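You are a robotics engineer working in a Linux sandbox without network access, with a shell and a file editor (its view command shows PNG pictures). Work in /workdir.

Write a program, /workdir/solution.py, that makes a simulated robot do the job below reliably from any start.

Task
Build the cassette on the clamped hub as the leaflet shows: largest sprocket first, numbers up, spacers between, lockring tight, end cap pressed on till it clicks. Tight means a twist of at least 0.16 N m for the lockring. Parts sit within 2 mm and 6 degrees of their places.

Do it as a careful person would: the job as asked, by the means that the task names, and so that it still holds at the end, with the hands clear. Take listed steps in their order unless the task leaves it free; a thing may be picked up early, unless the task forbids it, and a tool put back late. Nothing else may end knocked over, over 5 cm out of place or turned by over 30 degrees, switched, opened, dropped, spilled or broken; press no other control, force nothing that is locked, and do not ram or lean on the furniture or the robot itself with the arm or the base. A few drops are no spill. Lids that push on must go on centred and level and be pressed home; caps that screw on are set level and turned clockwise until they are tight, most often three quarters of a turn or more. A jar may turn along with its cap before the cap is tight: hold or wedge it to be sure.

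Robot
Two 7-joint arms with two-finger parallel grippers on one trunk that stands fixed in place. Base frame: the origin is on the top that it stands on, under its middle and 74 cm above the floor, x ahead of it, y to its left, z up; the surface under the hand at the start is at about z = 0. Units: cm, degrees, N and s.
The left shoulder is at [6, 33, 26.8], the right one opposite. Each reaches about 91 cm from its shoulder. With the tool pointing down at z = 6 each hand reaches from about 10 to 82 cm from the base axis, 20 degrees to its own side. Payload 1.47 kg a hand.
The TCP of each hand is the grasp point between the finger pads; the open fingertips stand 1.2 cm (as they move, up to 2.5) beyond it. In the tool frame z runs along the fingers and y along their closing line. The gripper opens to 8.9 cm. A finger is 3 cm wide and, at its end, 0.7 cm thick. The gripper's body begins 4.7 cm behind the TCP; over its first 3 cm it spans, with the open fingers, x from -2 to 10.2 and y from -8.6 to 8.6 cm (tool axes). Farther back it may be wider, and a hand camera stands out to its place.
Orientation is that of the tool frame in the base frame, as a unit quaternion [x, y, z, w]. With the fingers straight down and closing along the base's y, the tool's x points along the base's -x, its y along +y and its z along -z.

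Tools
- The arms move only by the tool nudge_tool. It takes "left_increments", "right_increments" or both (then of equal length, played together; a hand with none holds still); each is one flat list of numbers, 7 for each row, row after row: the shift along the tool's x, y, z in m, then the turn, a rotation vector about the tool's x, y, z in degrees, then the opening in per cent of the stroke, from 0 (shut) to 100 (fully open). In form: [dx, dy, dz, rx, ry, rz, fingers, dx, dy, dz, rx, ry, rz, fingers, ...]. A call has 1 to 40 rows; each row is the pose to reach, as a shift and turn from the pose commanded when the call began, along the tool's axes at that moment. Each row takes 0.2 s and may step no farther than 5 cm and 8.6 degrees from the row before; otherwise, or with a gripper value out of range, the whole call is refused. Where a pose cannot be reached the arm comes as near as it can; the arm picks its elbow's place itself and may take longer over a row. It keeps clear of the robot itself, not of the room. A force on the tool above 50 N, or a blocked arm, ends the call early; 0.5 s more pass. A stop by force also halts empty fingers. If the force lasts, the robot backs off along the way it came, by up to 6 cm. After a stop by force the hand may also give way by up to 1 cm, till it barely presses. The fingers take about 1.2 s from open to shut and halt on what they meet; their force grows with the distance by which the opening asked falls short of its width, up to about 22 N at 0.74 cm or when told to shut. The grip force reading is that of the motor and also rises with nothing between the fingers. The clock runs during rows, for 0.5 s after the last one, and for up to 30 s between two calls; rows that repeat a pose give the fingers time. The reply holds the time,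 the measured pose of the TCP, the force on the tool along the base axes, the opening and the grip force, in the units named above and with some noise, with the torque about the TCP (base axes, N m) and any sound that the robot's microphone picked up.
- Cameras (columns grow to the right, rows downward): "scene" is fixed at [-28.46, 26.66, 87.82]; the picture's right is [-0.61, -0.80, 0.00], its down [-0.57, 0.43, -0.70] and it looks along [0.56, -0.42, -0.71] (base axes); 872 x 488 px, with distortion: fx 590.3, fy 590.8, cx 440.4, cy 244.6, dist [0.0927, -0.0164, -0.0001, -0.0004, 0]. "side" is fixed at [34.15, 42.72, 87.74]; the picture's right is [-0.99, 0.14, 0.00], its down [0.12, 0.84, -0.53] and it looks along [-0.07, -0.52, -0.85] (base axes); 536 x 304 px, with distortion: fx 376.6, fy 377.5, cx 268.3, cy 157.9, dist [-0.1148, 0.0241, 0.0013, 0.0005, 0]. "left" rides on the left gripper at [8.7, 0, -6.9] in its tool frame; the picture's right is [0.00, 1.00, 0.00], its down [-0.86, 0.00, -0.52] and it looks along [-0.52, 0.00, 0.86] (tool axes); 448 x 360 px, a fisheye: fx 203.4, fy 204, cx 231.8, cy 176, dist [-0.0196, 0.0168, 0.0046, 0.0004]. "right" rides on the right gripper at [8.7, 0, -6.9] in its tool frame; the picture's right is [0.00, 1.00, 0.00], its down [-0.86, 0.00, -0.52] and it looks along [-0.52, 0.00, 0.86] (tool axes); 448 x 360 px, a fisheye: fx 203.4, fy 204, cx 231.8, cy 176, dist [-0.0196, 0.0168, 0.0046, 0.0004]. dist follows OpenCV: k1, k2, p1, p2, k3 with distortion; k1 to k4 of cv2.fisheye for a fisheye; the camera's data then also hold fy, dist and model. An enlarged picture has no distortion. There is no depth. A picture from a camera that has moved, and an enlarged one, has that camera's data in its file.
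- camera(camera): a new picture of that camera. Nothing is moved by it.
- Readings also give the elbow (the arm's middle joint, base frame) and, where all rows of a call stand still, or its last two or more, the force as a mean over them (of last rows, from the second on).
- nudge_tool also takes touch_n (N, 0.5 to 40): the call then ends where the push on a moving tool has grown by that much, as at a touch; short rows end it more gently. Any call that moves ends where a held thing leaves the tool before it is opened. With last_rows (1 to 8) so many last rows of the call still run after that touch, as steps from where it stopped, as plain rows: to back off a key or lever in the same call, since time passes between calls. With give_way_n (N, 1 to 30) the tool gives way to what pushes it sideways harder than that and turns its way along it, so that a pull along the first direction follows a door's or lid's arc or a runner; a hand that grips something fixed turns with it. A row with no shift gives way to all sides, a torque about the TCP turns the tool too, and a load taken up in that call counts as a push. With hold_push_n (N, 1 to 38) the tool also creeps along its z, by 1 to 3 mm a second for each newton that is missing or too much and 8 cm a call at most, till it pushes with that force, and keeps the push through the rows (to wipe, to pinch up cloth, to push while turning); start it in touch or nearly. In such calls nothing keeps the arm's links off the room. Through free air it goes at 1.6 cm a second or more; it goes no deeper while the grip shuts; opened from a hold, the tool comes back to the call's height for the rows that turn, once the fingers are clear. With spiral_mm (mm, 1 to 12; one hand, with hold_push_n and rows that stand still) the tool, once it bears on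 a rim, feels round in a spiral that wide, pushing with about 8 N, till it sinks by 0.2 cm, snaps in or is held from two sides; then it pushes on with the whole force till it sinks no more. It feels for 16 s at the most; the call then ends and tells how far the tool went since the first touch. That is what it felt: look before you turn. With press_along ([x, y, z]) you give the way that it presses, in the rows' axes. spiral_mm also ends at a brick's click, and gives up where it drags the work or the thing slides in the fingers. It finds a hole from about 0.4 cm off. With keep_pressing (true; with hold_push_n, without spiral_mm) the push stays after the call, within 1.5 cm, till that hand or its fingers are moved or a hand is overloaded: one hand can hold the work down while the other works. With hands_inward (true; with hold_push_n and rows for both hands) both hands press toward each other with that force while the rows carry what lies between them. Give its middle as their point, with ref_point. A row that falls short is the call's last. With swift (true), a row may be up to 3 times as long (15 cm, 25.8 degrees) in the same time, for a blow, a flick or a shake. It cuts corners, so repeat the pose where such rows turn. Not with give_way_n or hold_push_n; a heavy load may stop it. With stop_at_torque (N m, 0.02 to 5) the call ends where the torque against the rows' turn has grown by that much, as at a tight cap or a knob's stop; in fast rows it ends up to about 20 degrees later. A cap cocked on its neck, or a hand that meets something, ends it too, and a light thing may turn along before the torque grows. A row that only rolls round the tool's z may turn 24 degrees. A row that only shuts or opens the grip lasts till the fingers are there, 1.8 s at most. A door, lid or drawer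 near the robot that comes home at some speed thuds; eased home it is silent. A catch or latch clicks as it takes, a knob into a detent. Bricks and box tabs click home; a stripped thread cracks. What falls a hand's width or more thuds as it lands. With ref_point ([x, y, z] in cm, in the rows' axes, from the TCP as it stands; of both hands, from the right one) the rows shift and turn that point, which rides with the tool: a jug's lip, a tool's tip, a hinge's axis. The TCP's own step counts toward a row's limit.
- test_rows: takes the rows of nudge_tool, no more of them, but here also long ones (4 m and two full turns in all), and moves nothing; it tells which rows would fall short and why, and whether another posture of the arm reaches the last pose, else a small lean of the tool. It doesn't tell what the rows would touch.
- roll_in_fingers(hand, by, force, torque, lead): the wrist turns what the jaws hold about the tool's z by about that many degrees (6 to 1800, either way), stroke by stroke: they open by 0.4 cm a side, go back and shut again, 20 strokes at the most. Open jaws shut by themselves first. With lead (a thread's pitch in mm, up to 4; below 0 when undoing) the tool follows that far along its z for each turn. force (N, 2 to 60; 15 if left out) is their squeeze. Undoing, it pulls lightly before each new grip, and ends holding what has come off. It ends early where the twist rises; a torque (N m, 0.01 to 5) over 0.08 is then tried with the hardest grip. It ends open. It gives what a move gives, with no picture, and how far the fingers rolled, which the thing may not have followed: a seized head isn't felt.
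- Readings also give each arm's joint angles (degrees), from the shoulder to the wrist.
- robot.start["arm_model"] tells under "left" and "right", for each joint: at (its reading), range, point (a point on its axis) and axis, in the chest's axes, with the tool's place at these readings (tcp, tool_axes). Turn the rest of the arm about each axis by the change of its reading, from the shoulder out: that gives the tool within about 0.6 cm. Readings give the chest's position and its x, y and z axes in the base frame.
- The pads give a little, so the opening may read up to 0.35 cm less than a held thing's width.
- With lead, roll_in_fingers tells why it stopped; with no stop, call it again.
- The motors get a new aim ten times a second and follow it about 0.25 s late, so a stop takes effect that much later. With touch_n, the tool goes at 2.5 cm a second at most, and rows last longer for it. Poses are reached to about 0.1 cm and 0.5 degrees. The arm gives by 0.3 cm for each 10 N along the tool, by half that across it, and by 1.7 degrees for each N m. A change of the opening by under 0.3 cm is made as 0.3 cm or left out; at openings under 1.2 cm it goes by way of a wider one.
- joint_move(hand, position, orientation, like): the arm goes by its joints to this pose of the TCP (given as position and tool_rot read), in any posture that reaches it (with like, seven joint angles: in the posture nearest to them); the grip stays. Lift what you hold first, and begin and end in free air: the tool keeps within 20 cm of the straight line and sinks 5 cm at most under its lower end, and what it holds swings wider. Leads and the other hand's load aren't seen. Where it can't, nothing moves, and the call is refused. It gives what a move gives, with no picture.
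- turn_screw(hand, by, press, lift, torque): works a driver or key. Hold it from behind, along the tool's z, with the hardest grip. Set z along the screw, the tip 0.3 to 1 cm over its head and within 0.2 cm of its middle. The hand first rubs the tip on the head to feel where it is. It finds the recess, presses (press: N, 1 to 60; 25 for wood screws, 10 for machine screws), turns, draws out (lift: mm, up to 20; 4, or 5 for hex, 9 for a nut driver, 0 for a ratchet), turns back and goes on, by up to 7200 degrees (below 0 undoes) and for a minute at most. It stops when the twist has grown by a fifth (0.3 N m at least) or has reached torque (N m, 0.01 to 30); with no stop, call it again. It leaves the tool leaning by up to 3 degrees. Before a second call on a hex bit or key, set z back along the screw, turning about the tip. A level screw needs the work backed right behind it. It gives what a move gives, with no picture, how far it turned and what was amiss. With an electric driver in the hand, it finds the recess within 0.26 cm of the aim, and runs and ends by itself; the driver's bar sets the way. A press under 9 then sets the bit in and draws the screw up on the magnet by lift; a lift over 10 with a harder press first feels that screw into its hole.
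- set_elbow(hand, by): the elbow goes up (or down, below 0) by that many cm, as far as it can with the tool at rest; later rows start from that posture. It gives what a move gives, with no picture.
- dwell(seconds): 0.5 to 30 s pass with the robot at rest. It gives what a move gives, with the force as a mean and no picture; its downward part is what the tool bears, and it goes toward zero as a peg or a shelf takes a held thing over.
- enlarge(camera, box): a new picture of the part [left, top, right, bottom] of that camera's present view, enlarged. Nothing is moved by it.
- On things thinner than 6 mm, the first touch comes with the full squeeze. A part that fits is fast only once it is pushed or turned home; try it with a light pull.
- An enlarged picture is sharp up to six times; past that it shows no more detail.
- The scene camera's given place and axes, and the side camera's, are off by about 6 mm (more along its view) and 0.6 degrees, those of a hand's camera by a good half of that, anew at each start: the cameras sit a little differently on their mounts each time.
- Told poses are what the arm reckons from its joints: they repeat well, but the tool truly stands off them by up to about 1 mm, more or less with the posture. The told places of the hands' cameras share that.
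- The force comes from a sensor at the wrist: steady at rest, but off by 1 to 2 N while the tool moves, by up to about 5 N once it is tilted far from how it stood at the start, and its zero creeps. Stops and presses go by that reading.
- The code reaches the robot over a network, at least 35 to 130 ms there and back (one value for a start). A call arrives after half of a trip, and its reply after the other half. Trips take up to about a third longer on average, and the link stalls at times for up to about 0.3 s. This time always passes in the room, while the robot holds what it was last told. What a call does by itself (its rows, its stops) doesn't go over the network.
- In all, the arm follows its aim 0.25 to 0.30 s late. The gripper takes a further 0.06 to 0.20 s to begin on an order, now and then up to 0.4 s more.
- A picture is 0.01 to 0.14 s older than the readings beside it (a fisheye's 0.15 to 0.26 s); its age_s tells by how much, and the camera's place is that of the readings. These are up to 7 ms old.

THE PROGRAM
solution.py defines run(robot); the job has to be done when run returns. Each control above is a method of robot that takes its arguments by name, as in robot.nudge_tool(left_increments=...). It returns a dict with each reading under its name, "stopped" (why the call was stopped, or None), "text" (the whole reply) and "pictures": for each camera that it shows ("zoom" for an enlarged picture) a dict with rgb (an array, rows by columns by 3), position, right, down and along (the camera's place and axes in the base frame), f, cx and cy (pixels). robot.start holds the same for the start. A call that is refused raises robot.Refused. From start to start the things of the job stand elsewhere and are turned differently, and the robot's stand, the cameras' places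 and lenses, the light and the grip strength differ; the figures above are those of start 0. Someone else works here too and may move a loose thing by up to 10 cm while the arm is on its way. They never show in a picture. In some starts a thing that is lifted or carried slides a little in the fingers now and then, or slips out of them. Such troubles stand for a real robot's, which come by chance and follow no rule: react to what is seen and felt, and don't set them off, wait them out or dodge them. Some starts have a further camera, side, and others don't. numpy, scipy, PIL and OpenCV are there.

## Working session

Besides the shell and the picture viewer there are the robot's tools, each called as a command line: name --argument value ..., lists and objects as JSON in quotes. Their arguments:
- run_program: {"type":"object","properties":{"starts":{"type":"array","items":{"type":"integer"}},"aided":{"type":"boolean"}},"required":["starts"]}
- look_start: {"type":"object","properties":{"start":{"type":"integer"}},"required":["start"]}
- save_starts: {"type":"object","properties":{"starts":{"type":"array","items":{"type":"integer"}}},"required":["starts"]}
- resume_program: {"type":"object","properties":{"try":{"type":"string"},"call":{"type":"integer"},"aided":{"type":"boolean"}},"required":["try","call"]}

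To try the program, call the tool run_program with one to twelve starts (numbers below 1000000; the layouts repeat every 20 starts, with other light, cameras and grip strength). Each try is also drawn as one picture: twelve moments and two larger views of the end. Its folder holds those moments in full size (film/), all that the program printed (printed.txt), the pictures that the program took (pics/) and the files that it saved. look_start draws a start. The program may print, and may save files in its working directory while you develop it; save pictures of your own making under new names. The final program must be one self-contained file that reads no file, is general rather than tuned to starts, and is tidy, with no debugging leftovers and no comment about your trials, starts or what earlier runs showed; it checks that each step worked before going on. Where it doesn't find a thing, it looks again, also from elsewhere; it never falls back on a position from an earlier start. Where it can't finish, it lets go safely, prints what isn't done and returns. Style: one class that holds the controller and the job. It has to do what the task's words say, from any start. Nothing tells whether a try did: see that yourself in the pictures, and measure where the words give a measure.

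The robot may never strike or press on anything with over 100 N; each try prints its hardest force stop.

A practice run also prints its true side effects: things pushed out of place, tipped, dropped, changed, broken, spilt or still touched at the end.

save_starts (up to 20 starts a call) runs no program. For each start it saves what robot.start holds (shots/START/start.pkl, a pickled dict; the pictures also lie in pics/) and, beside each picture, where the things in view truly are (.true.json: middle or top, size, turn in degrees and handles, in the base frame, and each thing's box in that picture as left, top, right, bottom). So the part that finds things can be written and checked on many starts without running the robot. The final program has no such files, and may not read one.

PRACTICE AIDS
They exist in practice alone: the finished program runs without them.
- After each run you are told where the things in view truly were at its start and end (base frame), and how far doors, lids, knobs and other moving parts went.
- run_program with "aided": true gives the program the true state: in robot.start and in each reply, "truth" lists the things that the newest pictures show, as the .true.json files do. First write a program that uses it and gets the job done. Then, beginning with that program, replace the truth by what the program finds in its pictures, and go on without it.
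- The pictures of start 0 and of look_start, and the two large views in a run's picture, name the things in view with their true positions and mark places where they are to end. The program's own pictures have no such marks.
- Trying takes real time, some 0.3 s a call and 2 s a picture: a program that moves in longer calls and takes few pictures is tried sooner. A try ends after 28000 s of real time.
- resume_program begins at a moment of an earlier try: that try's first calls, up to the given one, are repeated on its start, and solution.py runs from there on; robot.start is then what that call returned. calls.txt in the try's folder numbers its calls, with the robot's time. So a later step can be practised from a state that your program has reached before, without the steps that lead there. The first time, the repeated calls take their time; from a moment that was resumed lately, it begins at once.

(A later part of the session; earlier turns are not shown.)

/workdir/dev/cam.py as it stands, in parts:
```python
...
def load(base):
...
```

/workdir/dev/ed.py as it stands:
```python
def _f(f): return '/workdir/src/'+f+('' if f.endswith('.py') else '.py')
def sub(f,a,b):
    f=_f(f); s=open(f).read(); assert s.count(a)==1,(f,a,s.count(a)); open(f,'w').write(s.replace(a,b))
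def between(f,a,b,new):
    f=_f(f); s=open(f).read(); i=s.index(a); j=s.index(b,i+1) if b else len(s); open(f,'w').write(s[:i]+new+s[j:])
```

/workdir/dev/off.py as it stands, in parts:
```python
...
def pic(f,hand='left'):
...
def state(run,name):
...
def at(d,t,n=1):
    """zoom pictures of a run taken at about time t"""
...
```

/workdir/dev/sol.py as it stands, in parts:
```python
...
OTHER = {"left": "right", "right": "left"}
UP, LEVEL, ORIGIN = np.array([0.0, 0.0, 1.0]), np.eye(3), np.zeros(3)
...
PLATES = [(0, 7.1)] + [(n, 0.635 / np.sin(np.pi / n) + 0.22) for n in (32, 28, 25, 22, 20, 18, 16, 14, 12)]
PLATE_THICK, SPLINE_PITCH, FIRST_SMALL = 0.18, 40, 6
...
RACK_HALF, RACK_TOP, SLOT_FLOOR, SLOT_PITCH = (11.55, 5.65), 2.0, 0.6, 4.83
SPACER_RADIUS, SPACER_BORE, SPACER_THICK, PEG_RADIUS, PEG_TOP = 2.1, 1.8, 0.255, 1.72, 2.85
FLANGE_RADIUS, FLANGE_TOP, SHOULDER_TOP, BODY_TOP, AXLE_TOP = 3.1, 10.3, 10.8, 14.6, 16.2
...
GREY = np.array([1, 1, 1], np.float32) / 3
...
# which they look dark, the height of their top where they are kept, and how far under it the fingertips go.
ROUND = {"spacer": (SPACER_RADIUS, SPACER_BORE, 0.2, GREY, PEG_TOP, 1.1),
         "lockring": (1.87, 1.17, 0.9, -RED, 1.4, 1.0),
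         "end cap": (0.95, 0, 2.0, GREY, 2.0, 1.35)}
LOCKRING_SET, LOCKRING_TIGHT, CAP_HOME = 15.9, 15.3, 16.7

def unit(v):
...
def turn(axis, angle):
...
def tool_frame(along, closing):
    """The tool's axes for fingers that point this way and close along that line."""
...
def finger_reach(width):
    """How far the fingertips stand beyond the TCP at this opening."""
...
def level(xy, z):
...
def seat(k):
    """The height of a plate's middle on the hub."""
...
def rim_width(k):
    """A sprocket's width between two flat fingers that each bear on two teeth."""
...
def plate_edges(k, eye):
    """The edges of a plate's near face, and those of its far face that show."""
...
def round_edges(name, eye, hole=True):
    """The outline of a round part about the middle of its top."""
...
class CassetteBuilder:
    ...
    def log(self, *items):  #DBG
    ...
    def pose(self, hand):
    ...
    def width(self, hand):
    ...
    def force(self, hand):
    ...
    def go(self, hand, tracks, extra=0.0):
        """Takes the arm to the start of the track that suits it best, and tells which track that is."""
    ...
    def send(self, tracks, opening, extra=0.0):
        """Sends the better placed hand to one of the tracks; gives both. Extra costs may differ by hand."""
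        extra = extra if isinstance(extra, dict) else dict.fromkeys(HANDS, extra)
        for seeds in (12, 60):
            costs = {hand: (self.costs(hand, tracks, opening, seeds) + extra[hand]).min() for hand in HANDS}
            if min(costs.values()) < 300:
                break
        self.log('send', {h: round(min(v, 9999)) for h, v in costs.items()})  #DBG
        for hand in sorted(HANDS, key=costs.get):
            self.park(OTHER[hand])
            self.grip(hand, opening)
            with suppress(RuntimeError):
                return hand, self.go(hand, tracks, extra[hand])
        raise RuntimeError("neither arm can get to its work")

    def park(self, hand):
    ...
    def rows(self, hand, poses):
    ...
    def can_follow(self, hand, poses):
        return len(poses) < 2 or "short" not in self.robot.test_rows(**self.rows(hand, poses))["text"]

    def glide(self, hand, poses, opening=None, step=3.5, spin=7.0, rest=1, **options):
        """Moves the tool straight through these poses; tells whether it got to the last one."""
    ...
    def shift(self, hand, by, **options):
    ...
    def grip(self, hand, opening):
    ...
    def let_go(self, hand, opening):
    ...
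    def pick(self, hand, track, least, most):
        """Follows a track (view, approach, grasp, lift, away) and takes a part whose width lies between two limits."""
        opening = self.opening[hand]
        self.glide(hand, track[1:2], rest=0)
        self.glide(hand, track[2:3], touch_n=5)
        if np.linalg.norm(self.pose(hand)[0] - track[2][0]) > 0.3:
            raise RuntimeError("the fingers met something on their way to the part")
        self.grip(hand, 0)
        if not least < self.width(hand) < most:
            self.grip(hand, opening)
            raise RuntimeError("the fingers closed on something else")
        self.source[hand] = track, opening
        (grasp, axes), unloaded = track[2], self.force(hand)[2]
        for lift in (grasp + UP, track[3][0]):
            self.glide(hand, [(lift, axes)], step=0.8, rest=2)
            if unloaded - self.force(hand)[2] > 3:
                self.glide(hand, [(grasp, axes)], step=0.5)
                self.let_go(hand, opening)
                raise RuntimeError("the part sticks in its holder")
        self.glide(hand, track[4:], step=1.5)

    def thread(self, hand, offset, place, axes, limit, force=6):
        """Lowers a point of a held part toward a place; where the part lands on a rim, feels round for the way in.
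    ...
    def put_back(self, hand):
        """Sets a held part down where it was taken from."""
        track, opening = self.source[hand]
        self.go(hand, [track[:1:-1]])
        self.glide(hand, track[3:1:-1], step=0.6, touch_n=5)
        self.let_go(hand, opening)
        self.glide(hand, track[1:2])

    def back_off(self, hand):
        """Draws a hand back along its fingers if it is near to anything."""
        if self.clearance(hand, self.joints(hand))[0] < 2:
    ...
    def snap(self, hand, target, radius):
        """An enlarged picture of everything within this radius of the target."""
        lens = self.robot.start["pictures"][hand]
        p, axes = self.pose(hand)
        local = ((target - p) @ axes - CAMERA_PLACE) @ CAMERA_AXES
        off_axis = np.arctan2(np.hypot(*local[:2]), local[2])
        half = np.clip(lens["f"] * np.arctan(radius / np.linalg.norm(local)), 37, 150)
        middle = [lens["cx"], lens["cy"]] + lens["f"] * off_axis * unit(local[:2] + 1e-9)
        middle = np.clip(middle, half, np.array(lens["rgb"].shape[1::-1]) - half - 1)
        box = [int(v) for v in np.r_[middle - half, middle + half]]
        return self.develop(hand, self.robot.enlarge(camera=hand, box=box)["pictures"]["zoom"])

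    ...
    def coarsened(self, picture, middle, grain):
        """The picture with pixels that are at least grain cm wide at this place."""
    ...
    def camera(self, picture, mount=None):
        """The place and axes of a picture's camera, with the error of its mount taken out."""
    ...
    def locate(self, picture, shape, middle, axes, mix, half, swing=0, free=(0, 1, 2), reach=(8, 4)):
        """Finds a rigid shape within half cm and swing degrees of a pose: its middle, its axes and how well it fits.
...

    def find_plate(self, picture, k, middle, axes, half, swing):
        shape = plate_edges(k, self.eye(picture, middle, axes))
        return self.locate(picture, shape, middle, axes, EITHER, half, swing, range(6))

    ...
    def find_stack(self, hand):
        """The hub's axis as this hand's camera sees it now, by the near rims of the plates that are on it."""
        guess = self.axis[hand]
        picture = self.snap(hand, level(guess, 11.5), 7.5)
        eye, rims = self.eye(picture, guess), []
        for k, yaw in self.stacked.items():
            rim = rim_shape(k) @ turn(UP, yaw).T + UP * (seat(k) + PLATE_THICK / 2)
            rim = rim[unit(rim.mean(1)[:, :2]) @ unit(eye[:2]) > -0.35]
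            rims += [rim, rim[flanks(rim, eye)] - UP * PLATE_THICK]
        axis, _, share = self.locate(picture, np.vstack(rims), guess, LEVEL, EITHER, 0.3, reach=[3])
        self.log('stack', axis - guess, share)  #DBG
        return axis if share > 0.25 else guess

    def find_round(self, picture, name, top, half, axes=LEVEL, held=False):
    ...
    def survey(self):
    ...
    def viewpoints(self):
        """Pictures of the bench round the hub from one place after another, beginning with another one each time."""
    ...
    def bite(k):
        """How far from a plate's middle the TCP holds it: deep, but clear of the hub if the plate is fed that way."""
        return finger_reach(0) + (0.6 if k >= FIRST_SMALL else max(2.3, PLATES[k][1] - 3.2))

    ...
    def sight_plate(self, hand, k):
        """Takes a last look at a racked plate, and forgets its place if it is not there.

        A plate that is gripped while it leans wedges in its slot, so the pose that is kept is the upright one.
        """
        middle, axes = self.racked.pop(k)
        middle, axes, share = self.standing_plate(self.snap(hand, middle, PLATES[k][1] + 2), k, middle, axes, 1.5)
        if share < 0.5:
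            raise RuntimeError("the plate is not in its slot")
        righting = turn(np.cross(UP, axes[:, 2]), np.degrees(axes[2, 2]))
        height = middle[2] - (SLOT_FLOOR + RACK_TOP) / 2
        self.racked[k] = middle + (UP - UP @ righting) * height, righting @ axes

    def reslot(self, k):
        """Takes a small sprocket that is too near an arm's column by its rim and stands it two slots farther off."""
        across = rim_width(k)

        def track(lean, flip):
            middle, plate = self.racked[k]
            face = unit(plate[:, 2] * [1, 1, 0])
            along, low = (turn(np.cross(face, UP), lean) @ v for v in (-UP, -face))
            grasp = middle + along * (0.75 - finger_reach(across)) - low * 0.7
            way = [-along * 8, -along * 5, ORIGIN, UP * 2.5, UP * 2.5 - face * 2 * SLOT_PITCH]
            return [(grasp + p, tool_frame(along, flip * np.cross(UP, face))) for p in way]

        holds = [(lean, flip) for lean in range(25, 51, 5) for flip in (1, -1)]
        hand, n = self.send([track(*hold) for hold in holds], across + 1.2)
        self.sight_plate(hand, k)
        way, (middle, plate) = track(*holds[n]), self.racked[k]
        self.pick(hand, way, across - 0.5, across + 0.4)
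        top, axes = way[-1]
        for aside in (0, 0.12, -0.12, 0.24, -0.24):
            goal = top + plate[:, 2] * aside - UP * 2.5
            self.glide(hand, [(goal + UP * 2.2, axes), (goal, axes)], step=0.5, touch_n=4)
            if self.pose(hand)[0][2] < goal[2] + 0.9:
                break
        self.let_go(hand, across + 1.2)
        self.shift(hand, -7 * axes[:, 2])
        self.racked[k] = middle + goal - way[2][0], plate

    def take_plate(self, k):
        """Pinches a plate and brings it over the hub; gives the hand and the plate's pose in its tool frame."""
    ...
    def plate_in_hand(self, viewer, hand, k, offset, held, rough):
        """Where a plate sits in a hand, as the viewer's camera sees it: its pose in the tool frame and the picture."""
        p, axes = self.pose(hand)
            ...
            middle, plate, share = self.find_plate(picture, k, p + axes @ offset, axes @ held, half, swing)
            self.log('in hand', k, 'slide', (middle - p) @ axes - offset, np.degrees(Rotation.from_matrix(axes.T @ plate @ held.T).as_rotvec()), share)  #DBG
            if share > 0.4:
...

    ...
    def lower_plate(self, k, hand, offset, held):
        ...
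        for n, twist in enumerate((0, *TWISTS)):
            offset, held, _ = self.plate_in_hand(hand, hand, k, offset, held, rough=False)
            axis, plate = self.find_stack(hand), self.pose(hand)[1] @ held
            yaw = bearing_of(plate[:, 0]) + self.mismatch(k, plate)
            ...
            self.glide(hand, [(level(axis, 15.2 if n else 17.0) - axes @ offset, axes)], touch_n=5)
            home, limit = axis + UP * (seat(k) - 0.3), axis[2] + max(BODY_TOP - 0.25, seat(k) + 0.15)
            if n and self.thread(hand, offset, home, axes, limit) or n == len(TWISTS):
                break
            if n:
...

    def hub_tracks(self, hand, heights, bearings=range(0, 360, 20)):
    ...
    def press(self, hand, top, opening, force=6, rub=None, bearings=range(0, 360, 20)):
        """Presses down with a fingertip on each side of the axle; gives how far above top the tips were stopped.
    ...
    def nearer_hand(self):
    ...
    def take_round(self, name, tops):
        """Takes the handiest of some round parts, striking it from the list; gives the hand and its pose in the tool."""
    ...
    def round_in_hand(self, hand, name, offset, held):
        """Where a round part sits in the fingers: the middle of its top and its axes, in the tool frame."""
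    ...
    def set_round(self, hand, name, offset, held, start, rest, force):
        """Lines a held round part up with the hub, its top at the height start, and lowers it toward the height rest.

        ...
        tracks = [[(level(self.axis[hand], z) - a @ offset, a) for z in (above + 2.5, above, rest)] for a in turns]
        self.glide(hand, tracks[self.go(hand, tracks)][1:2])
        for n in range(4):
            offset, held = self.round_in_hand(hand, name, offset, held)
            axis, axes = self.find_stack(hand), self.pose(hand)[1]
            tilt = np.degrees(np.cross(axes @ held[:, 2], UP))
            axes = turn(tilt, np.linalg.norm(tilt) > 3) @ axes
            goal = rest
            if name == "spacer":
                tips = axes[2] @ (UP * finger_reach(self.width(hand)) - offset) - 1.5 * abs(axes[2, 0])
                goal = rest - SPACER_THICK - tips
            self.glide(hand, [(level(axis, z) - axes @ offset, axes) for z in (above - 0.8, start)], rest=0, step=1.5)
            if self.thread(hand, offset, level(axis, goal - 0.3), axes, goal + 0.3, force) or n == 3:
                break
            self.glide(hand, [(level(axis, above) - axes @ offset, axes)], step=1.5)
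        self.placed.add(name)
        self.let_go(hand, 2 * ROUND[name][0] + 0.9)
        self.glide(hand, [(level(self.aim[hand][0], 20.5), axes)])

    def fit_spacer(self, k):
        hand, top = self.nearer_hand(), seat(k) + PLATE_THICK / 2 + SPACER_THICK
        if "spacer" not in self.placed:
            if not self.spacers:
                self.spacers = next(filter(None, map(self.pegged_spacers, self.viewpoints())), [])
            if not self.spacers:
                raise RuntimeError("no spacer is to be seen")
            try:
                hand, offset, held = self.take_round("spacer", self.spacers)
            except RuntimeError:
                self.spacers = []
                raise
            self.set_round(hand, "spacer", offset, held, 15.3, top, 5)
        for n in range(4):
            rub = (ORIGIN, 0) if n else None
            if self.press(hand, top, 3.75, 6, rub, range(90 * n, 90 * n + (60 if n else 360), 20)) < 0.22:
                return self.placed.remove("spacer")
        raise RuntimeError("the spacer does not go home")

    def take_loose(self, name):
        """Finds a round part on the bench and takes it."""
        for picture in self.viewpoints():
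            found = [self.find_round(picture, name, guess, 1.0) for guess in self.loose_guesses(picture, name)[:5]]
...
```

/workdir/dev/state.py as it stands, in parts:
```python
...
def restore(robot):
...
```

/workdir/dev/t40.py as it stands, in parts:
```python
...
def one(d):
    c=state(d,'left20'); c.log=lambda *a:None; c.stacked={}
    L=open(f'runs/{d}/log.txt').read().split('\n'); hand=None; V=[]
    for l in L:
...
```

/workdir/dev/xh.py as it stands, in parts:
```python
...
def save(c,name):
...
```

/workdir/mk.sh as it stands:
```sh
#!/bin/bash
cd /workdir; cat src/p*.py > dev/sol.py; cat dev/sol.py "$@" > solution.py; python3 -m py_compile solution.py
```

```bash
cd /workdir/dev && python3 - <<'P'
from ed import *
sub('p0b_parts','GREY, PEG_TOP, 1.1)','GREY, PEG_TOP, 0.7)')
sub('p7_find','''    def find_plate(self, picture, k, middle, axes, half, swing):
        shape = plate_edges(k, self.eye(picture, middle, axes))
''','''    def find_plate(self, picture, k, middle, axes, half, swing, pinched_by=None):
        shape = plate_edges(k, self.eye(picture, middle, axes))
        if pinched_by:
            p, tool = self.pose(pinched_by)
            x, _, z = ((shape.mean(1) @ axes.T + middle - p) @ tool).T
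            shape = shape[(np.abs(x) > 1.8) | (z > finger_reach(0) + 0.3)]
''')
sub('p7_find','''"""The hub's axis as this hand's camera sees it now, by the near rims of the plates that are on it."""''','''"""The hub's axis for this hand: halfway between its calibration and what the stacked plates' rims show now."""''')
sub('p7_find','''        return axis if share > 0.25 else guess
''','''        return level((axis + guess) / 2, axis[2]) if share > 0.25 else guess

    def spacer_seated(self, hand, top):
        """Whether a hand's camera shows a spacer that lies level round the splines, with its top at this height."""
        middle = self.find_stack(hand) + UP * top
        picture = self.snap(hand, middle, 3.4)
        eye = self.eye(picture, middle)
        rim, heights = round_edges("spacer", eye, hole=False), np.linspace(top, AXLE_TOP, 30)
        foot = rim.mean(1, keepdims=True)
        sight = foot + (eye - foot) * (heights[:, None] - top - foot[..., 2:]) / eye[2]
        shows = (np.linalg.norm(sight[..., :2], axis=2) > np.where(heights < BODY_TOP + 0.1, 1.85, 1.0)).all(1)
        seen, _, share = self.locate(picture, rim[shows], middle, LEVEL, GREY, 0.15, free=(0, 1), reach=[3])
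        self.log('spacer seated', top, (seen - middle) @ self.pose(hand)[1], shows.sum(), share)  #DBG
        return share > 0.75 and np.linalg.norm(seen - middle) < 0.2
''')
sub('p9_plate','max(2.3, PLATES[k][1] - 3.2)','max(2.3, PLATES[k][1] - 4.5)')
sub('p9_plate','if share < 0.5:\n            raise RuntimeError("the plate is not in its slot")','if share < (0.55 if k else 0.4):\n            raise RuntimeError("the plate is not in its slot")')
between('p9_plate','''        p, axes = self.pose(hand)
        picture = self.snap(viewer, p + axes @ offset, PLATES[k][1] + 1.0)''','''            self.log('in hand', k''','''        (p, axes), pinched_by = self.pose(hand), hand if hand != viewer else None
        for half, swing in ((0.2, 2), (1.2, 12), (3.2, 30))[rough:]:
            picture = self.snap(viewer, p + axes @ offset, PLATES[k][1] + max(1, half))
            middle, plate, _ = self.find_plate(picture, k, p + axes @ offset, axes @ held, half, swing, pinched_by)
            middle, plate, share = self.find_plate(picture, k, middle, plate, 0.05, 0, pinched_by)
''')
sub('p9_plate','''            offset, held, _ = self.plate_in_hand(hand, hand, k, offset, held, rough=False)
''','''            with suppress(RuntimeError):
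                offset, held, _ = self.plate_in_hand(hand, hand, k, offset, held, rough=False)
''')
sub('p9_plate','axis[2] + max(BODY_TOP - 0.25, seat(k) + 0.15)','axis[2] + seat(k) + min(0.5, BODY_TOP - 0.1 - seat(k))')
between('pa_ring','''        self.glide(hand, tracks[self.go(hand, tracks)][1:2])
        for n in range(4):''','    def take_loose','''        self.glide(hand, tracks[self.go(hand, tracks)][1:2])
        self.placed.add(name)
        for n in range(4):
            offset, held = self.round_in_hand(hand, name, offset, held)
            axis, axes = self.find_stack(hand), self.pose(hand)[1]
            tilt = np.degrees(np.cross(axes @ held[:, 2], UP))
            axes = turn(tilt, np.linalg.norm(tilt) > 3) @ axes
            goal = rest
            if name == "spacer":
                tips = axes[2] @ (UP * finger_reach(self.width(hand)) - offset) - 1.5 * abs(axes[2, 0])
                goal, axis = rest - SPACER_THICK - tips, axis - axes @ SPACER_BIAS
                axis = axis + self.miss()  #DBG
            self.glide(hand, [(level(axis, z) - axes @ offset, axes) for z in (above - 0.8, start)], rest=0, step=1.5)
            if self.thread(hand, offset, level(axis, goal - 0.3), axes, goal + 0.3, force) or n == 3:
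                break
            self.glide(hand, [(level(axis, above) - axes @ offset, axes)], step=1.5)
        self.let_go(hand, 2 * ROUND[name][0] + 0.9)
        self.glide(hand, [(level(self.aim[hand][0], 20.5), axes)])

    def miss(self):  #DBG
        return 0  #DBG

    def centre_spacer(self, hand, top, bearings):
        """Closes the jaws loosely round a spacer that hangs on the splines, so that it is centred and drops."""
        self.park(OTHER[hand])
        self.grip(hand, 7)
        low = max(top - 0.1, BODY_TOP - 1.5) + finger_reach(2 * SPACER_RADIUS)
        tracks = self.hub_tracks(hand, (22, 20.5, low), bearings)
        _, (high, axes), _ = tracks[self.go(hand, tracks)]
        self.glide(hand, [(high, axes)])
        p = self.find_stack(hand) + UP * low
        self.glide(hand, [(p, axes)], touch_n=4)
        self.grip(hand, 2 * SPACER_RADIUS + 0.2)
        self.glide(hand, [(p + axes[:, 1] * aside, axes) for aside in (0.14, -0.14, 0)], step=0.06, touch_n=6)
        self.grip(hand, 5.5)
        self.glide(hand, [(high, axes)])

    def fit_spacer(self, k):
        hand, top = self.nearer_hand(), seat(k) + PLATE_THICK / 2 + SPACER_THICK
        if "spacer" not in self.placed:
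            if not self.spacers:
                self.spacers = next(filter(None, map(self.pegged_spacers, self.viewpoints())), [])
            if not self.spacers:
                raise RuntimeError("no spacer is to be seen")
            try:
                hand, offset, held = self.take_round("spacer", self.spacers)
            except RuntimeError:
                self.spacers = []
                raise
            self.set_round(hand, "spacer", offset, held, 15.3, top, 5)
            if self.spacer_seated(hand, top):
                return self.placed.remove("spacer")
        for n in range(5):
            if n == 3:
                self.press(hand, top, 3.9)
            self.centre_spacer(hand, top, range(80 * n, 80 * n + 60, 20))
            if self.spacer_seated(hand, top):
                return self.placed.remove("spacer")
        self.placed.remove("spacer")
        raise RuntimeError("the spacer is not on the hub")

''')
sub('p0b_parts','LOCKRING_SET,','''SPACER_BIAS = np.array([0.07, 0.02, 0])
LOCKRING_SET,''')
sub('p4_move','''        return len(poses) < 2 or "short" not in self.robot.test_rows(**self.rows(hand, poses))["text"]
''','''        text = "" if len(poses) < 2 else self.robot.test_rows(**self.rows(hand, poses))["text"]
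        if "short" in text: self.log('test rows', text[:400])  #DBG
        return "short" not in text
''')
P
cd /workdir; cat > dev/t41.py <<'P'
from off import *
for r in (201,209,205,207,210,215,216):
    d=f'037_start{r}'
    ts=[float(l[1:l.index(']')]) for l in open(f'runs/{d}/log.txt') if 'TRUTH spacer' in l]
    if not ts: continue
    c=state(d,'b'); 
    hand=pickle.load(open(f'runs/{d}/rec.pkl','rb'))[0]['hand']
    for f in at(d,ts[0]-0.3)[-1:]+at(d,ts[0]+1.2)[-1:]:
        p=pic(f,hand); c.snap=lambda *a:p; c.find_stack=lambda h:c.axis[h]
        for top in (11.235,11.6,12.5):
            print(r,end=' '); c.spacer_seated(hand,top)
P
python3 dev/t41.py
```

```text
201 spacer seated 11.24 [ 0.03 -0.    0.  ] 28 0.61
201 spacer seated 11.6 [0.15 0.04 0.02] 28 0.54
201 spacer seated 12.5 [0.17 0.1  0.02] 28 0.11
201 spacer seated 11.24 [0.04 0.02 0.01] 28 0.64
201 spacer seated 11.6 [0.17 0.06 0.02] 28 0.46
201 spacer seated 12.5 [0.16 0.15 0.02] 28 0.07
209 spacer seated 11.24 [0.07 0.02 0.  ] 28 0.57
209 spacer seated 11.6 [0.22 0.07 0.  ] 28 0.43
209 spacer seated 12.5 [ 0.15 -0.2  -0.  ] 28 0.21
209 spacer seated 11.24 [0.06 0.02 0.  ] 28 0.64
209 spacer seated 11.6 [ 0.17 -0.03 -0.  ] 28 0.25
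209 spacer seated 12.5 [0.09 0.05 0.  ] 28 0.11
205 spacer seated 11.24 [-0.06  0.02 -0.01] 27 0.59
205 spacer seated 11.6 [0.05 0.02 0.01] 27 0.48
205 spacer seated 12.5 [0.11 0.06 0.02] 27 0.11
205 spacer seated 11.24 [-0.02 -0.02 -0.  ] 28 0.79
205 spacer seated 11.6 [ 0.09 -0.03  0.02] 28 0.54
205 spacer seated 12.5 [0.23 0.04 0.04] 28 0.07
207 spacer seated 11.24 [ 0.02  0.08 -0.  ] 28 0.54
207 spacer seated 11.6 [0.19 0.01 0.  ] 28 0.43
207 spacer seated 12.5 [ 0.09  0.08 -0.  ] 28 0.14
207 spacer seated 11.24 [-0.02  0.01 -0.  ] 28 0.71
207 spacer seated 11.6 [ 0.15 -0.01  0.  ] 28 0.39
207 spacer seated 12.5 [0.14 0.   0.  ] 28 0.14
210 spacer seated 11.24 [0.04 0.06 0.  ] 29 0.52
210 spacer seated 11.6 [0.19 0.04 0.  ] 29 0.34
210 spacer seated 12.5 [-0.05 -0.13 -0.  ] 29 0.1
210 spacer seated 11.24 [0.09 0.04 0.  ] 29 0.59
210 spacer seated 11.6 [ 0.26 -0.03  0.  ] 29 0.31
210 spacer seated 12.5 [ 0.   -0.15 -0.  ] 29 0.07
215 spacer seated 11.24 [-0.06 -0.08 -0.03] 23 0.74
215 spacer seated 11.6 [-0.05 -0.07 -0.02] 24 0.5
215 spacer seated 12.5 [ 0.01 -0.14  0.01] 25 0.28
215 spacer seated 11.24 [-0.06 -0.05 -0.03] 22 0.86
215 spacer seated 11.6 [-0.04 -0.05 -0.02] 23 0.61
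215 spacer seated 12.5 [ 0.02 -0.12  0.01] 24 0.33
```

```bash
cd /workdir/dev && python3 - <<'P'
from ed import *
sub('p7_find','picture = self.snap(hand, middle, 3.4)','picture = self.coarsened(self.snap(hand, middle, 3.4), middle, 0.04)')
P
cd /workdir; python3 dev/t41.py
```

```text
201 spacer seated 11.24 [ 0.02 -0.02  0.  ] 28 1.0
201 spacer seated 11.6 [0.13 0.   0.02] 28 0.57
201 spacer seated 12.5 [0.17 0.16 0.02] 28 0.18
201 spacer seated 11.24 [ 0.02 -0.    0.  ] 28 1.0
201 spacer seated 11.6 [ 0.15 -0.06  0.02] 28 0.61
201 spacer seated 12.5 [0.14 0.19 0.02] 28 0.18
209 spacer seated 11.24 [0.07 0.02 0.  ] 28 1.0
209 spacer seated 11.6 [0.19 0.01 0.  ] 28 0.57
209 spacer seated 12.5 [0.14 0.2  0.  ] 28 0.32
209 spacer seated 11.24 [0.06 0.02 0.  ] 28 1.0
209 spacer seated 11.6 [0.22 0.07 0.  ] 28 0.61
209 spacer seated 12.5 [0.08 0.05 0.  ] 28 0.29
205 spacer seated 11.24 [-0.04  0.02 -0.01] 27 0.89
205 spacer seated 11.6 [0.05 0.02 0.01] 27 0.7
205 spacer seated 12.5 [0.3  0.03 0.05] 27 0.48
205 spacer seated 11.24 [-0.01 -0.03 -0.  ] 28 0.93
205 spacer seated 11.6 [ 0.1  -0.05  0.02] 28 0.64
205 spacer seated 12.5 [0.34 0.02 0.06] 28 0.25
207 spacer seated 11.24 [ 0.01  0.08 -0.  ] 28 0.93
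207 spacer seated 11.6 [0.16 0.08 0.  ] 28 0.54
207 spacer seated 12.5 [-0.2   0.05 -0.  ] 28 0.18
207 spacer seated 11.24 [-0.02  0.01 -0.  ] 28 1.0
207 spacer seated 11.6 [0.15 0.   0.  ] 28 0.54
207 spacer seated 12.5 [-0.19 -0.01 -0.  ] 28 0.11
210 spacer seated 11.24 [0.04 0.05 0.  ] 29 0.97
210 spacer seated 11.6 [0.19 0.04 0.  ] 29 0.48
210 spacer seated 12.5 [-0.12 -0.19 -0.  ] 29 0.24
210 spacer seated 11.24 [0.1  0.05 0.  ] 29 0.76
210 spacer seated 11.6 [ 0.27 -0.03  0.  ] 29 0.55
210 spacer seated 12.5 [-0.04 -0.27 -0.  ] 29 0.17
215 spacer seated 11.24 [-0.06 -0.07 -0.03] 23 1.0
215 spacer seated 11.6 [-0.05 -0.08 -0.03] 24 0.71
215 spacer seated 12.5 [ 0.02 -0.15  0.01] 25 0.44
215 spacer seated 11.24 [-0.06 -0.05 -0.03] 22 1.0
215 spacer seated 11.6 [-0.04 -0.05 -0.02] 23 0.78
215 spacer seated 12.5 [ 0.03 -0.12  0.02] 24 0.46
```

```bash
cd /workdir/dev && python3 - <<'P'
from ed import *
sub('p7_find','return share > 0.75 and','return share > 0.7 and')
P
cd /workdir; cat > dev/x41.py <<'P'
def run(robot):
    c=CassetteBuilder(robot)
    c.survey(); c.log('racked',{k:np.round(v[0],1).tolist() for k,v in c.racked.items()})
    c.racked={9:c.racked[9]}; c.stacked={k:0 for k in range(9)}; save(c,'a')
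    hand='right'; k=9; across=rim_width(k); middle,plate=c.racked[k]
    def ask(tag,p,ax):
        way=[(c.aim[hand][0]+(p-c.aim[hand][0]),ax)]
        try: t=robot.test_rows(**c.rows(hand,way))['text']
        except robot.Refused as e: t='REF '+str(e)
        c.log(tag,t[:330].replace('\n',' | '))
    def track(lean, flip):
        face = unit(plate[:, 2] * [1, 1, 0])
        along, low = (turn(np.cross(face, UP), lean) @ v for v in (-UP, -face))
        grasp = middle + along * (0.75 - finger_reach(across)) - low * 0.7
        way = [-along * 8, -along * 5, ORIGIN, UP * 2.5, UP * 2.5 - face * 2 * SLOT_PITCH]
        return [(grasp + p, tool_frame(along, flip * np.cross(UP, face))) for p in way]
    c.grip(hand,across+1.2)
    for lean in (25,40,55,70):
        for flip in (1,-1): ask(f'rim {lean} {flip}',*track(lean,flip)[2])
    n=[0]; old=c.can_follow
    def cf(h,poses):
        n[0]+=1
        if n[0]>3: raise KeyError
        return old(h,poses)
    c.can_follow=cf
    try: c.reslot(9)
    except (KeyError,RuntimeError) as e: c.log('ERR',e)
    c.robot.camera(camera='scene')
P
./mk.sh dev/xh.py dev/x41.py
```

```text
(no output)
```

run_program --starts '[200]' --aided true

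```text
start 200: the program ran to its end; ended at 72 s after 69 calls; force stops 0; side effects: spoke guard is still touched; cog is still touched; picture: runs/038_start200/film.png
truly, at the start (base frame, cm): spoke guard middle [35.1, -34.0, 7.7], turned -90.0 degrees; shiny thirty-two-tooth sprocket middle [37.6, 15.8, 7.3], turned -90.0 degrees; sprocket spacer middle [12.4, 4.3, 2.7], turned -90.0 degrees; shiny twenty-eight-tooth sprocket middle [30.3, -34.0, 6.5], turned -90.0 degrees; sprocket spacer middle [11.9, -20.6, 2.7], turned -93.0 degrees; shiny twenty-five-tooth sprocket middle [27.9, 15.8, 5.9], turned -90.0 degrees; sprocket spacer middle [18.8, 4.2, 2.7], turned -90.0 degrees; shiny twenty-two-tooth sprocket middle [32.7, 15.8, 5.3], turned -90.0 degrees; sprocket spacer middle [18.3, -20.9, 2.7], turned -93.0 degrees; shiny twenty-tooth sprocket middle [20.6, -34.0, 4.9], turned -90.0 degrees; sprocket spacer middle [25.2, 4.2, 2.7], turned -90.0 degrees; shiny eighteen-tooth sprocket middle [23.1, 15.7, 4.5], turned -90.0 degrees; sprocket spacer middle [24.7, -21.2, 2.7], turned -93.0 degrees; shiny sixteen-tooth sprocket middle [25.4, -34.0, 4.1], turned -90.0 degrees; sprocket spacer middle [31.6, 4.2, 2.7], turned -90.0 degrees; shiny fourteen-tooth sprocket middle [18.2, 15.7, 3.7], turned -90.0 degrees
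truly, at the end (base frame, cm): spoke guard middle [32.3, -36.4, 7.7], turned -94.0 degrees; shiny thirty-two-tooth sprocket middle [37.6, 15.8, 7.3], turned -90.0 degrees; sprocket spacer middle [12.4, 4.3, 2.7], turned -90.0 degrees; shiny twenty-eight-tooth sprocket middle [28.2, -36.0, 6.5], turned -94.0 degrees; sprocket spacer middle [11.9, -20.6, 2.7], turned -93.0 degrees; shiny twenty-five-tooth sprocket middle [27.9, 15.8, 5.9], turned -90.0 degrees; sprocket spacer middle [18.8, 4.2, 2.7], turned -90.0 degrees; shiny twenty-two-tooth sprocket middle [32.7, 15.8, 5.3], turned -90.0 degrees; sprocket spacer middle [18.3, -20.9, 2.7], turned -93.0 degrees; shiny twenty-tooth sprocket middle [18.6, -35.0, 4.9], turned -94.0 degrees; sprocket spacer middle [25.2, 4.2, 2.7], turned -90.0 degrees; shiny eighteen-tooth sprocket middle [23.1, 15.7, 4.5], turned -90.0 degrees; sprocket spacer middle [24.7, -21.2, 2.7], turned -93.0 degrees; shiny sixteen-tooth sprocket middle [23.4, -35.6, 4.1], turned -94.0 degrees; sprocket spacer middle [31.6, 4.2, 2.7], turned -90.0 degrees; shiny fourteen-tooth sprocket middle [18.2, 15.7, 3.7], turned -90.0 degrees
```

```bash
cd /workdir; sed -n '/] racked {/,$p' runs/038_start200/log.txt | cut -c1-420
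```

```text
[55] racked {8: [18.3, 15.6, 3.7], 6: [23.1, 15.6, 4.5], 3: [28.0, 15.6, 5.9], 4: [32.8, 15.6, 5.3], 1: [37.7, 15.6, 7.3], 9: [15.7, -34.0, 3.3], 5: [20.5, -34.0, 4.9], 7: [25.3, -34.0, 4.1], 2: [30.3, -34.0, 6.5], 0: [35.1, -34.0, 7.7]}
[55] glide right [19.05, -34.4, 29.57] err [-0.05, -0.03, -0.04] w 6.39 F [-0.3, 0.4, 0.2]  []
[57] rim 25 1 right hand would fall short: row 1 (row 1: the arm would meet the robot's body; short by 18.2 cm and 119.0 degrees; no clear posture reaches the last pose from here)
[57] rim 25 -1 right hand would fall short: row 1 (row 1: the arm would meet the robot's body; short by 18.7 cm and 19.0 degrees; no clear posture reaches the last pose from here)
[57] rim 40 1 right hand would fall short: row 1 (row 1: the arm would meet the robot's body; short by 17.0 cm and 112.0 degrees; no clear posture reaches the last pose from here; it does with the tool turned by [8.0, -11.0, -7.0] degrees about the base axes)
[57] rim 40 -1 right hand would fall short: row 1 (row 1: the arm would meet the robot's body; short by 17.6 cm and 26.0 degrees; no clear posture reaches the last pose from here)
[57] rim 55 1 right hand would fall short: row 1 (row 1: the arm would meet the robot's body; short by 13.7 cm and 92.0 degrees; no clear posture reaches the last pose from here; it does with the tool turned by [6.0, -11.0, -9.0] degrees about the base axes)
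[57] rim 55 -1 right hand would fall short: row 1 (row 1: the arm would meet the robot's body; short by 0.6 cm and 1.0 degrees; no clear posture reaches the last pose from here; it does with the tool turned by [0.0, 15.0, 0.0] degrees about the base axes)
[57] rim 70 1 right hand would fall short: row 1 (row 1: the arm would meet the robot's body; short by 9.2 cm and 61.0 degrees; another posture of the arm reaches the last pose)
[57] rim 70 -1 every row is in reach
[57] send {'left': 9999, 'right': 139}
[57] glide right [19.05, -34.4, 29.57] err [-0.04, -0.03, -0.04] w 6.39 F [-0.3, 0.3, 0.2]  []
[59] jm right [22.48, -33.98, 9.91] [88.84, -51.94, -90.69, 143.91, -31.97, 97.86, -141.23] dq 0.19 None
[61] test rows right hand would fall short: row 3, 4 (row 3: the arm would meet the robot's body; short by 0.4 cm and 0.0 degrees; another posture of the arm reaches the last pose)
[61] station fails right [88.84, -51.94, -90.69, 143.91, -31.97, 97.86, -141.23] 106.39
[61] jm right [22.9, -31.36, 9.3] [89.59, -56.9, -87.99, 146.38, -34.48, 94.8, -136.04] dq 0.8 None
[62] jm right [22.48, -33.98, 9.91] [90.15, -86.59, -87.73, 140.43, -43.86, 118.18, -118.7] dq 2.09 None
[63] test rows right hand would fall short: row 3, 4 (row 3: the arm would meet the robot's body; short by 0.4 cm and 0.0 degrees; another posture of the arm reaches the last pose)
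[63] station fails right [90.15, -86.59, -87.73, 140.43, -43.86, 118.18, -118.7] 134.71
[63] jm right [20.53, -33.98, 11.45] [-20.43, -24.0, 18.95, 159.86, 4.62, 78.09, -7.74] dq 0.24 None
[66] test rows right hand would fall short: row 3, 4 (row 3: the arm would meet the robot's body; short by 1.0 cm and 0.0 degrees; another posture of the arm reaches the last pose)
[66] station fails right [-20.43, -24.0, 18.95, 159.86, 4.62, 78.09, -7.74] 299.63
[66] jm right [32.49, -15.08, 37.37] [92.83, 40.31, -117.85, 113.97, 58.99, 143.08, -44.11] dq 0.97 None
[70] jm right [20.53, -33.98, 11.45] [113.17, 51.09, -113.69, 157.65, 30.13, 89.4, -37.76] dq 1.05 None
[72] ERR 
```

```bash
cd /workdir/dev && python3 - <<'P'
from ed import *
sub('p9_plate','grasp = middle + along * (0.75 - finger_reach(across)) - low * 0.7','grasp = middle + along * (0.3 - finger_reach(across)) - low * 0.3')
sub('p9_plate','for lean in range(25, 51, 5) for flip','for lean in (45, 50, 55) for flip')
P
cd /workdir; cat > dev/x41.py <<'P'
def run(robot):
    c=CassetteBuilder(robot)
    c.survey()
    for k in (7,5,2,0):
        hand,offset,held=c.take_plate(k); c.racked.pop(k); c.shift(hand,-UP*3); c.let_go(hand,2); c.shift(hand,-c.aim[hand][1][:,2]*8); c.park(hand)
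    c.carried=None; save(c,'a')
    try:
        c.take_plate(9)
    except (KeyError,RuntimeError) as e: c.log('ERR',e)
    c.robot.camera(camera='scene')
P
./mk.sh dev/xh.py dev/x41.py
```

```text
(no output)
```

run_program --starts '[200]' --aided true

```text
start 200: the program crashed; ended at 63 s after 52 calls; force stops 0; side effects: none; picture: runs/039_start200/film.png
truly, at the start (base frame, cm): spoke guard middle [35.1, -34.0, 7.7], turned -90.0 degrees; shiny thirty-two-tooth sprocket middle [37.6, 15.8, 7.3], turned -90.0 degrees; sprocket spacer middle [12.4, 4.3, 2.7], turned -90.0 degrees; shiny twenty-eight-tooth sprocket middle [30.3, -34.0, 6.5], turned -90.0 degrees; sprocket spacer middle [11.9, -20.6, 2.7], turned -93.0 degrees; shiny twenty-five-tooth sprocket middle [27.9, 15.8, 5.9], turned -90.0 degrees; sprocket spacer middle [18.8, 4.2, 2.7], turned -90.0 degrees; shiny twenty-two-tooth sprocket middle [32.7, 15.8, 5.3], turned -90.0 degrees; sprocket spacer middle [18.3, -20.9, 2.7], turned -93.0 degrees; shiny twenty-tooth sprocket middle [20.6, -34.0, 4.9], turned -90.0 degrees; sprocket spacer middle [25.2, 4.2, 2.7], turned -90.0 degrees; shiny eighteen-tooth sprocket middle [23.1, 15.7, 4.5], turned -90.0 degrees; sprocket spacer middle [24.7, -21.2, 2.7], turned -93.0 degrees; shiny sixteen-tooth sprocket middle [25.4, -34.0, 4.1], turned -90.0 degrees; sprocket spacer middle [31.6, 4.2, 2.7], turned -90.0 degrees; shiny fourteen-tooth sprocket middle [18.2, 15.7, 3.7], turned -90.0 degrees
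truly, at the end (base frame, cm): spoke guard middle [35.1, -34.0, 7.7], turned -90.0 degrees; shiny thirty-two-tooth sprocket middle [37.6, 15.8, 7.3], turned -90.0 degrees; sprocket spacer middle [12.4, 4.3, 2.7], turned -90.0 degrees; shiny twenty-eight-tooth sprocket middle [30.3, -34.0, 6.5], turned -90.0 degrees; sprocket spacer middle [11.9, -20.6, 2.7], turned -93.0 degrees; shiny twenty-five-tooth sprocket middle [27.9, 15.8, 5.9], turned -90.0 degrees; sprocket spacer middle [18.8, 4.2, 2.7], turned -90.0 degrees; shiny twenty-two-tooth sprocket middle [32.7, 15.8, 5.3], turned -90.0 degrees; sprocket spacer middle [18.3, -20.9, 2.7], turned -93.0 degrees; shiny twenty-tooth sprocket middle [20.6, -34.0, 4.9], turned -90.0 degrees; sprocket spacer middle [25.2, 4.2, 2.7], turned -90.0 degrees; shiny eighteen-tooth sprocket middle [23.1, 15.7, 4.5], turned -90.0 degrees; sprocket spacer middle [24.7, -21.2, 2.7], turned -93.0 degrees; shiny sixteen-tooth sprocket middle [25.4, -34.0, 4.1], turned -90.0 degrees; sprocket spacer middle [31.6, 4.2, 2.7], turned -90.0 degrees; shiny fourteen-tooth sprocket middle [18.2, 15.7, 3.7], turned -90.0 degrees
Traceback (most recent call last):
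  File "solution.py", line 1558, in run
    hand,offset,held=c.take_plate(k); c.racked.pop(k); c.shift(hand,-UP*3); c.let_go(hand,2); c.shift(hand,-c.aim[hand][1][:,2]*8); c.park(hand)
                     ~~~~~~~~~~~~^^^
  File "solution.py", line 1116, in take_plate
    hand, lean, flip = self.choose_pinch(k)
                       ~~~~~~~~~~~~~~~~~^^^
  File "solution.py", line 1069, in choose_pinch
    hand, n = self.send(tracks, 1.9, extra)
              ~~~~~~~~~^^^^^^^^^^^^^^^^^^^^
  File "solution.py", line 501, in send
    raise RuntimeError("neither arm can get to its work")
RuntimeError: neither arm can get to its work
```

```bash
cd /workdir; sed -n '/] hold 0/,$p' runs/039_start200/log.txt | tail -n +18 | cut -c1-220 | head -60
```

```text
(no output)
```

```bash
cd /workdir; sed -i 's/for k in (7,5,2,0)/for k in (0,2,5,7)/' dev/x41.py; ./mk.sh dev/xh.py dev/x41.py
```

```text
(no output)
```

run_program --starts '[200]' --aided true

```text
start 200: the program ran to its end; ended at 234 s after 185 calls; force stops 0; side effects: none; picture: runs/040_start200/film.png
truly, at the start (base frame, cm): spoke guard middle [35.1, -34.0, 7.7], turned -90.0 degrees; shiny thirty-two-tooth sprocket middle [37.6, 15.8, 7.3], turned -90.0 degrees; sprocket spacer middle [12.4, 4.3, 2.7], turned -90.0 degrees; shiny twenty-eight-tooth sprocket middle [30.3, -34.0, 6.5], turned -90.0 degrees; sprocket spacer middle [11.9, -20.6, 2.7], turned -93.0 degrees; shiny twenty-five-tooth sprocket middle [27.9, 15.8, 5.9], turned -90.0 degrees; sprocket spacer middle [18.8, 4.2, 2.7], turned -90.0 degrees; shiny twenty-two-tooth sprocket middle [32.7, 15.8, 5.3], turned -90.0 degrees; sprocket spacer middle [18.3, -20.9, 2.7], turned -93.0 degrees; shiny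 twenty-tooth sprocket middle [20.6, -34.0, 4.9], turned -90.0 degrees; sprocket spacer middle [25.2, 4.2, 2.7], turned -90.0 degrees; shiny eighteen-tooth sprocket middle [23.1, 15.7, 4.5], turned -90.0 degrees; sprocket spacer middle [24.7, -21.2, 2.7], turned -93.0 degrees; shiny sixteen-tooth sprocket middle [25.4, -34.0, 4.1], turned -90.0 degrees; sprocket spacer middle [31.6, 4.2, 2.7], turned -90.0 degrees; shiny fourteen-tooth sprocket middle [18.2, 15.7, 3.7], turned -90.0 degrees
truly, at the end (base frame, cm): spoke guard middle [26.0, -9.9, 13.7], turned -16.0 degrees; shiny thirty-two-tooth sprocket middle [37.6, 15.8, 7.3], turned -90.0 degrees; sprocket spacer middle [12.4, 4.3, 2.7], turned -90.0 degrees; shiny twenty-eight-tooth sprocket middle [25.9, -9.7, 14.2], turned -137.0 degrees; sprocket spacer middle [11.9, -20.6, 2.7], turned -93.0 degrees; shiny twenty-five-tooth sprocket middle [27.9, 15.8, 5.9], turned -90.0 degrees; sprocket spacer middle [18.8, 4.2, 2.7], turned -90.0 degrees; shiny twenty-two-tooth sprocket middle [32.7, 15.8, 5.3], turned -90.0 degrees; sprocket spacer middle [18.3, -20.9, 2.7], turned -93.0 degrees; shiny twenty-tooth sprocket middle [31.5, -12.9, 1.7], turned 174.0 degrees; sprocket spacer middle [25.2, 4.2, 2.7], turned -90.0 degrees; shiny eighteen-tooth sprocket middle [23.1, 15.7, 4.5], turned -90.0 degrees; sprocket spacer middle [36.7, -16.3, 0.1], turned 65.0 degrees; shiny sixteen-tooth sprocket middle [26.3, -26.4, 1.9], turned 15.0 degrees; sprocket spacer middle [31.6, 4.2, 2.7], turned -90.0 degrees; shiny fourteen-tooth sprocket middle [18.2, 15.7, 3.7], turned -90.0 degrees
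```

```bash
cd /workdir; sed -n '/] hold 7/,$p' runs/040_start200/log.txt | sed -n '/send/,$p' | cut -c1-200 | head -60
```

```text
[212] send {'left': 9999, 'right': 9999}
[212] glide left [25.55, 46.69, 44.29] err [-0.06, 0.01, 0.01] w 2.01 F [0.0, 0.0, 0.3]  []
[214] glide right [25.55, -46.69, 44.29] err [0.0, 0.01, -0.0] w 2.01 F [0.0, 0.1, 0.2]  []
[216] send {'left': 9999, 'right': 49}
[216] glide right [25.55, -46.69, 44.29] err [0.0, 0.01, -0.0] w 6.33 F [0.0, 0.2, 0.2]  []
[218] jm right [20.54, -20.63, 20.31] [60.52, 16.27, -59.48, 136.1, 31.09, 118.93, 120.02] dq 1.38 None
[221] jm right [23.09, -33.93, 9.89] [86.66, 62.2, -89.18, 142.05, 34.98, 101.67, 132.36] dq 0.23 None
[223] glide right [23.09, -33.93, 9.89] err [0.01, 0.03, -0.01] w 6.33 F [-0.7, 0.4, 0.3]  []
[224] standing 9 [15.84, -33.83, 3.24] [0.18, 0.04, -0.03] [-0.03, -0.07, -0.96] [0.94, -3.18, 0.06] 0.71
[224] glide right [20.93, -33.86, 7.93] err [-0.0, -0.04, -0.03] w 6.33 F [-0.5, 0.0, 0.4]  []
[225] glide right [17.1, -33.84, 4.72] err [-0.06, -0.0, -0.02] w 6.33 F [-0.9, 0.0, 0.2]  []
[228] glide right [17.1, -33.84, 4.72] err [0.05, -0.02, 0.07] w 5.28 F [0.4, -1.8, 4.0]  []
[230] glide right [17.1, -33.84, 5.72] err [0.01, 0.01, -0.01] w 5.28 F [-0.4, 0.2, 0.1]  []
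[231] glide right [17.1, -33.84, 4.72] err [0.03, -0.03, 0.09] w 5.28 F [-0.8, 0.6, 4.5]  []
[232] glide right [17.1, -33.84, 4.72] err [0.05, -0.03, 0.09] w 6.39 F [-0.5, 0.0, 0.2]  []
[234] ERR the part sticks in its holder
```

```bash
cd /workdir/dev && python3 - <<'P'
from ed import *
sub('p9_plate','- low * 0.3','- low * 0.5')
sub('p4_move','''        self.glide(hand, track[1:2], rest=0)
        self.glide(hand, track[2:3], touch_n=5)
''','''        self.glide(hand, track[1:2])
        (grasp, axes), unloaded = track[2], self.force(hand)[2]
        self.glide(hand, track[2:3], touch_n=5)
''')
sub('p4_move','''        (grasp, axes), unloaded = track[2], self.force(hand)[2]
        for lift''','''        for lift''')
sub('p4_move','self.pose(hand)[0] - track[2][0]) > 0.3','self.pose(hand)[0] - grasp) > 0.3')
P
cd /workdir; ./emb.sh 040_start200 a; cat > dev/x42.py <<'P'
def run(robot):
    c=restore(robot)
    try:
        c.take_plate(9)
    except (KeyError,RuntimeError) as e: c.log('ERR',e)
P
./mk.sh dev/xh.py dev/state.py dev/x42.py
```

```text
[['136', '212.0', 's', 'joint_move']]
```

resume_program --try "040_start200" --call 136 --aided true

```text
start 200: the program ran to its end; ended at 241 s after 36 calls; force stops 0; side effects: cog is still touched; picture: runs/041_start200/film.png
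truly, at the start (base frame, cm): spoke guard middle [35.1, -34.0, 7.7], turned -90.0 degrees; shiny thirty-two-tooth sprocket middle [37.6, 15.8, 7.3], turned -90.0 degrees; sprocket spacer middle [12.4, 4.3, 2.7], turned -90.0 degrees; shiny twenty-eight-tooth sprocket middle [30.3, -34.0, 6.5], turned -90.0 degrees; sprocket spacer middle [11.9, -20.6, 2.7], turned -93.0 degrees; shiny twenty-five-tooth sprocket middle [27.9, 15.8, 5.9], turned -90.0 degrees; sprocket spacer middle [18.8, 4.2, 2.7], turned -90.0 degrees; shiny twenty-two-tooth sprocket middle [32.7, 15.8, 5.3], turned -90.0 degrees; sprocket spacer middle [18.3, -20.9, 2.7], turned -93.0 degrees; shiny twenty-tooth sprocket middle [20.6, -34.0, 4.9], turned -90.0 degrees; sprocket spacer middle [25.2, 4.2, 2.7], turned -90.0 degrees; shiny eighteen-tooth sprocket middle [23.1, 15.7, 4.5], turned -90.0 degrees; sprocket spacer middle [24.7, -21.2, 2.7], turned -93.0 degrees; shiny sixteen-tooth sprocket middle [25.4, -34.0, 4.1], turned -90.0 degrees; sprocket spacer middle [31.6, 4.2, 2.7], turned -90.0 degrees; shiny fourteen-tooth sprocket middle [18.2, 15.7, 3.7], turned -90.0 degrees
truly, at the end (base frame, cm): spoke guard middle [25.9, -9.1, 13.4], turned -13.0 degrees; shiny thirty-two-tooth sprocket middle [37.6, 15.8, 7.3], turned -90.0 degrees; sprocket spacer middle [12.4, 4.3, 2.7], turned -90.0 degrees; shiny twenty-eight-tooth sprocket middle [26.1, -9.7, 14.2], turned -128.0 degrees; sprocket spacer middle [11.9, -20.6, 2.7], turned -93.0 degrees; shiny twenty-five-tooth sprocket middle [27.9, 15.8, 5.9], turned -90.0 degrees; sprocket spacer middle [18.8, 4.2, 2.7], turned -90.0 degrees; shiny twenty-two-tooth sprocket middle [32.7, 15.8, 5.3], turned -90.0 degrees; sprocket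 spacer middle [18.3, -20.9, 2.7], turned -93.0 degrees; shiny twenty-tooth sprocket middle [32.8, -6.8, 0.6], turned 57.0 degrees; sprocket spacer middle [25.2, 4.2, 2.7], turned -90.0 degrees; shiny eighteen-tooth sprocket middle [23.1, 15.7, 4.5], turned -90.0 degrees; sprocket spacer middle [33.9, -26.9, 1.3], turned 38.0 degrees; shiny sixteen-tooth sprocket middle [25.5, -17.2, 2.0], turned 22.0 degrees; sprocket spacer middle [31.6, 4.2, 2.7], turned -90.0 degrees; shiny fourteen-tooth sprocket middle [18.2, 15.7, 3.7], turned -90.0 degrees
```

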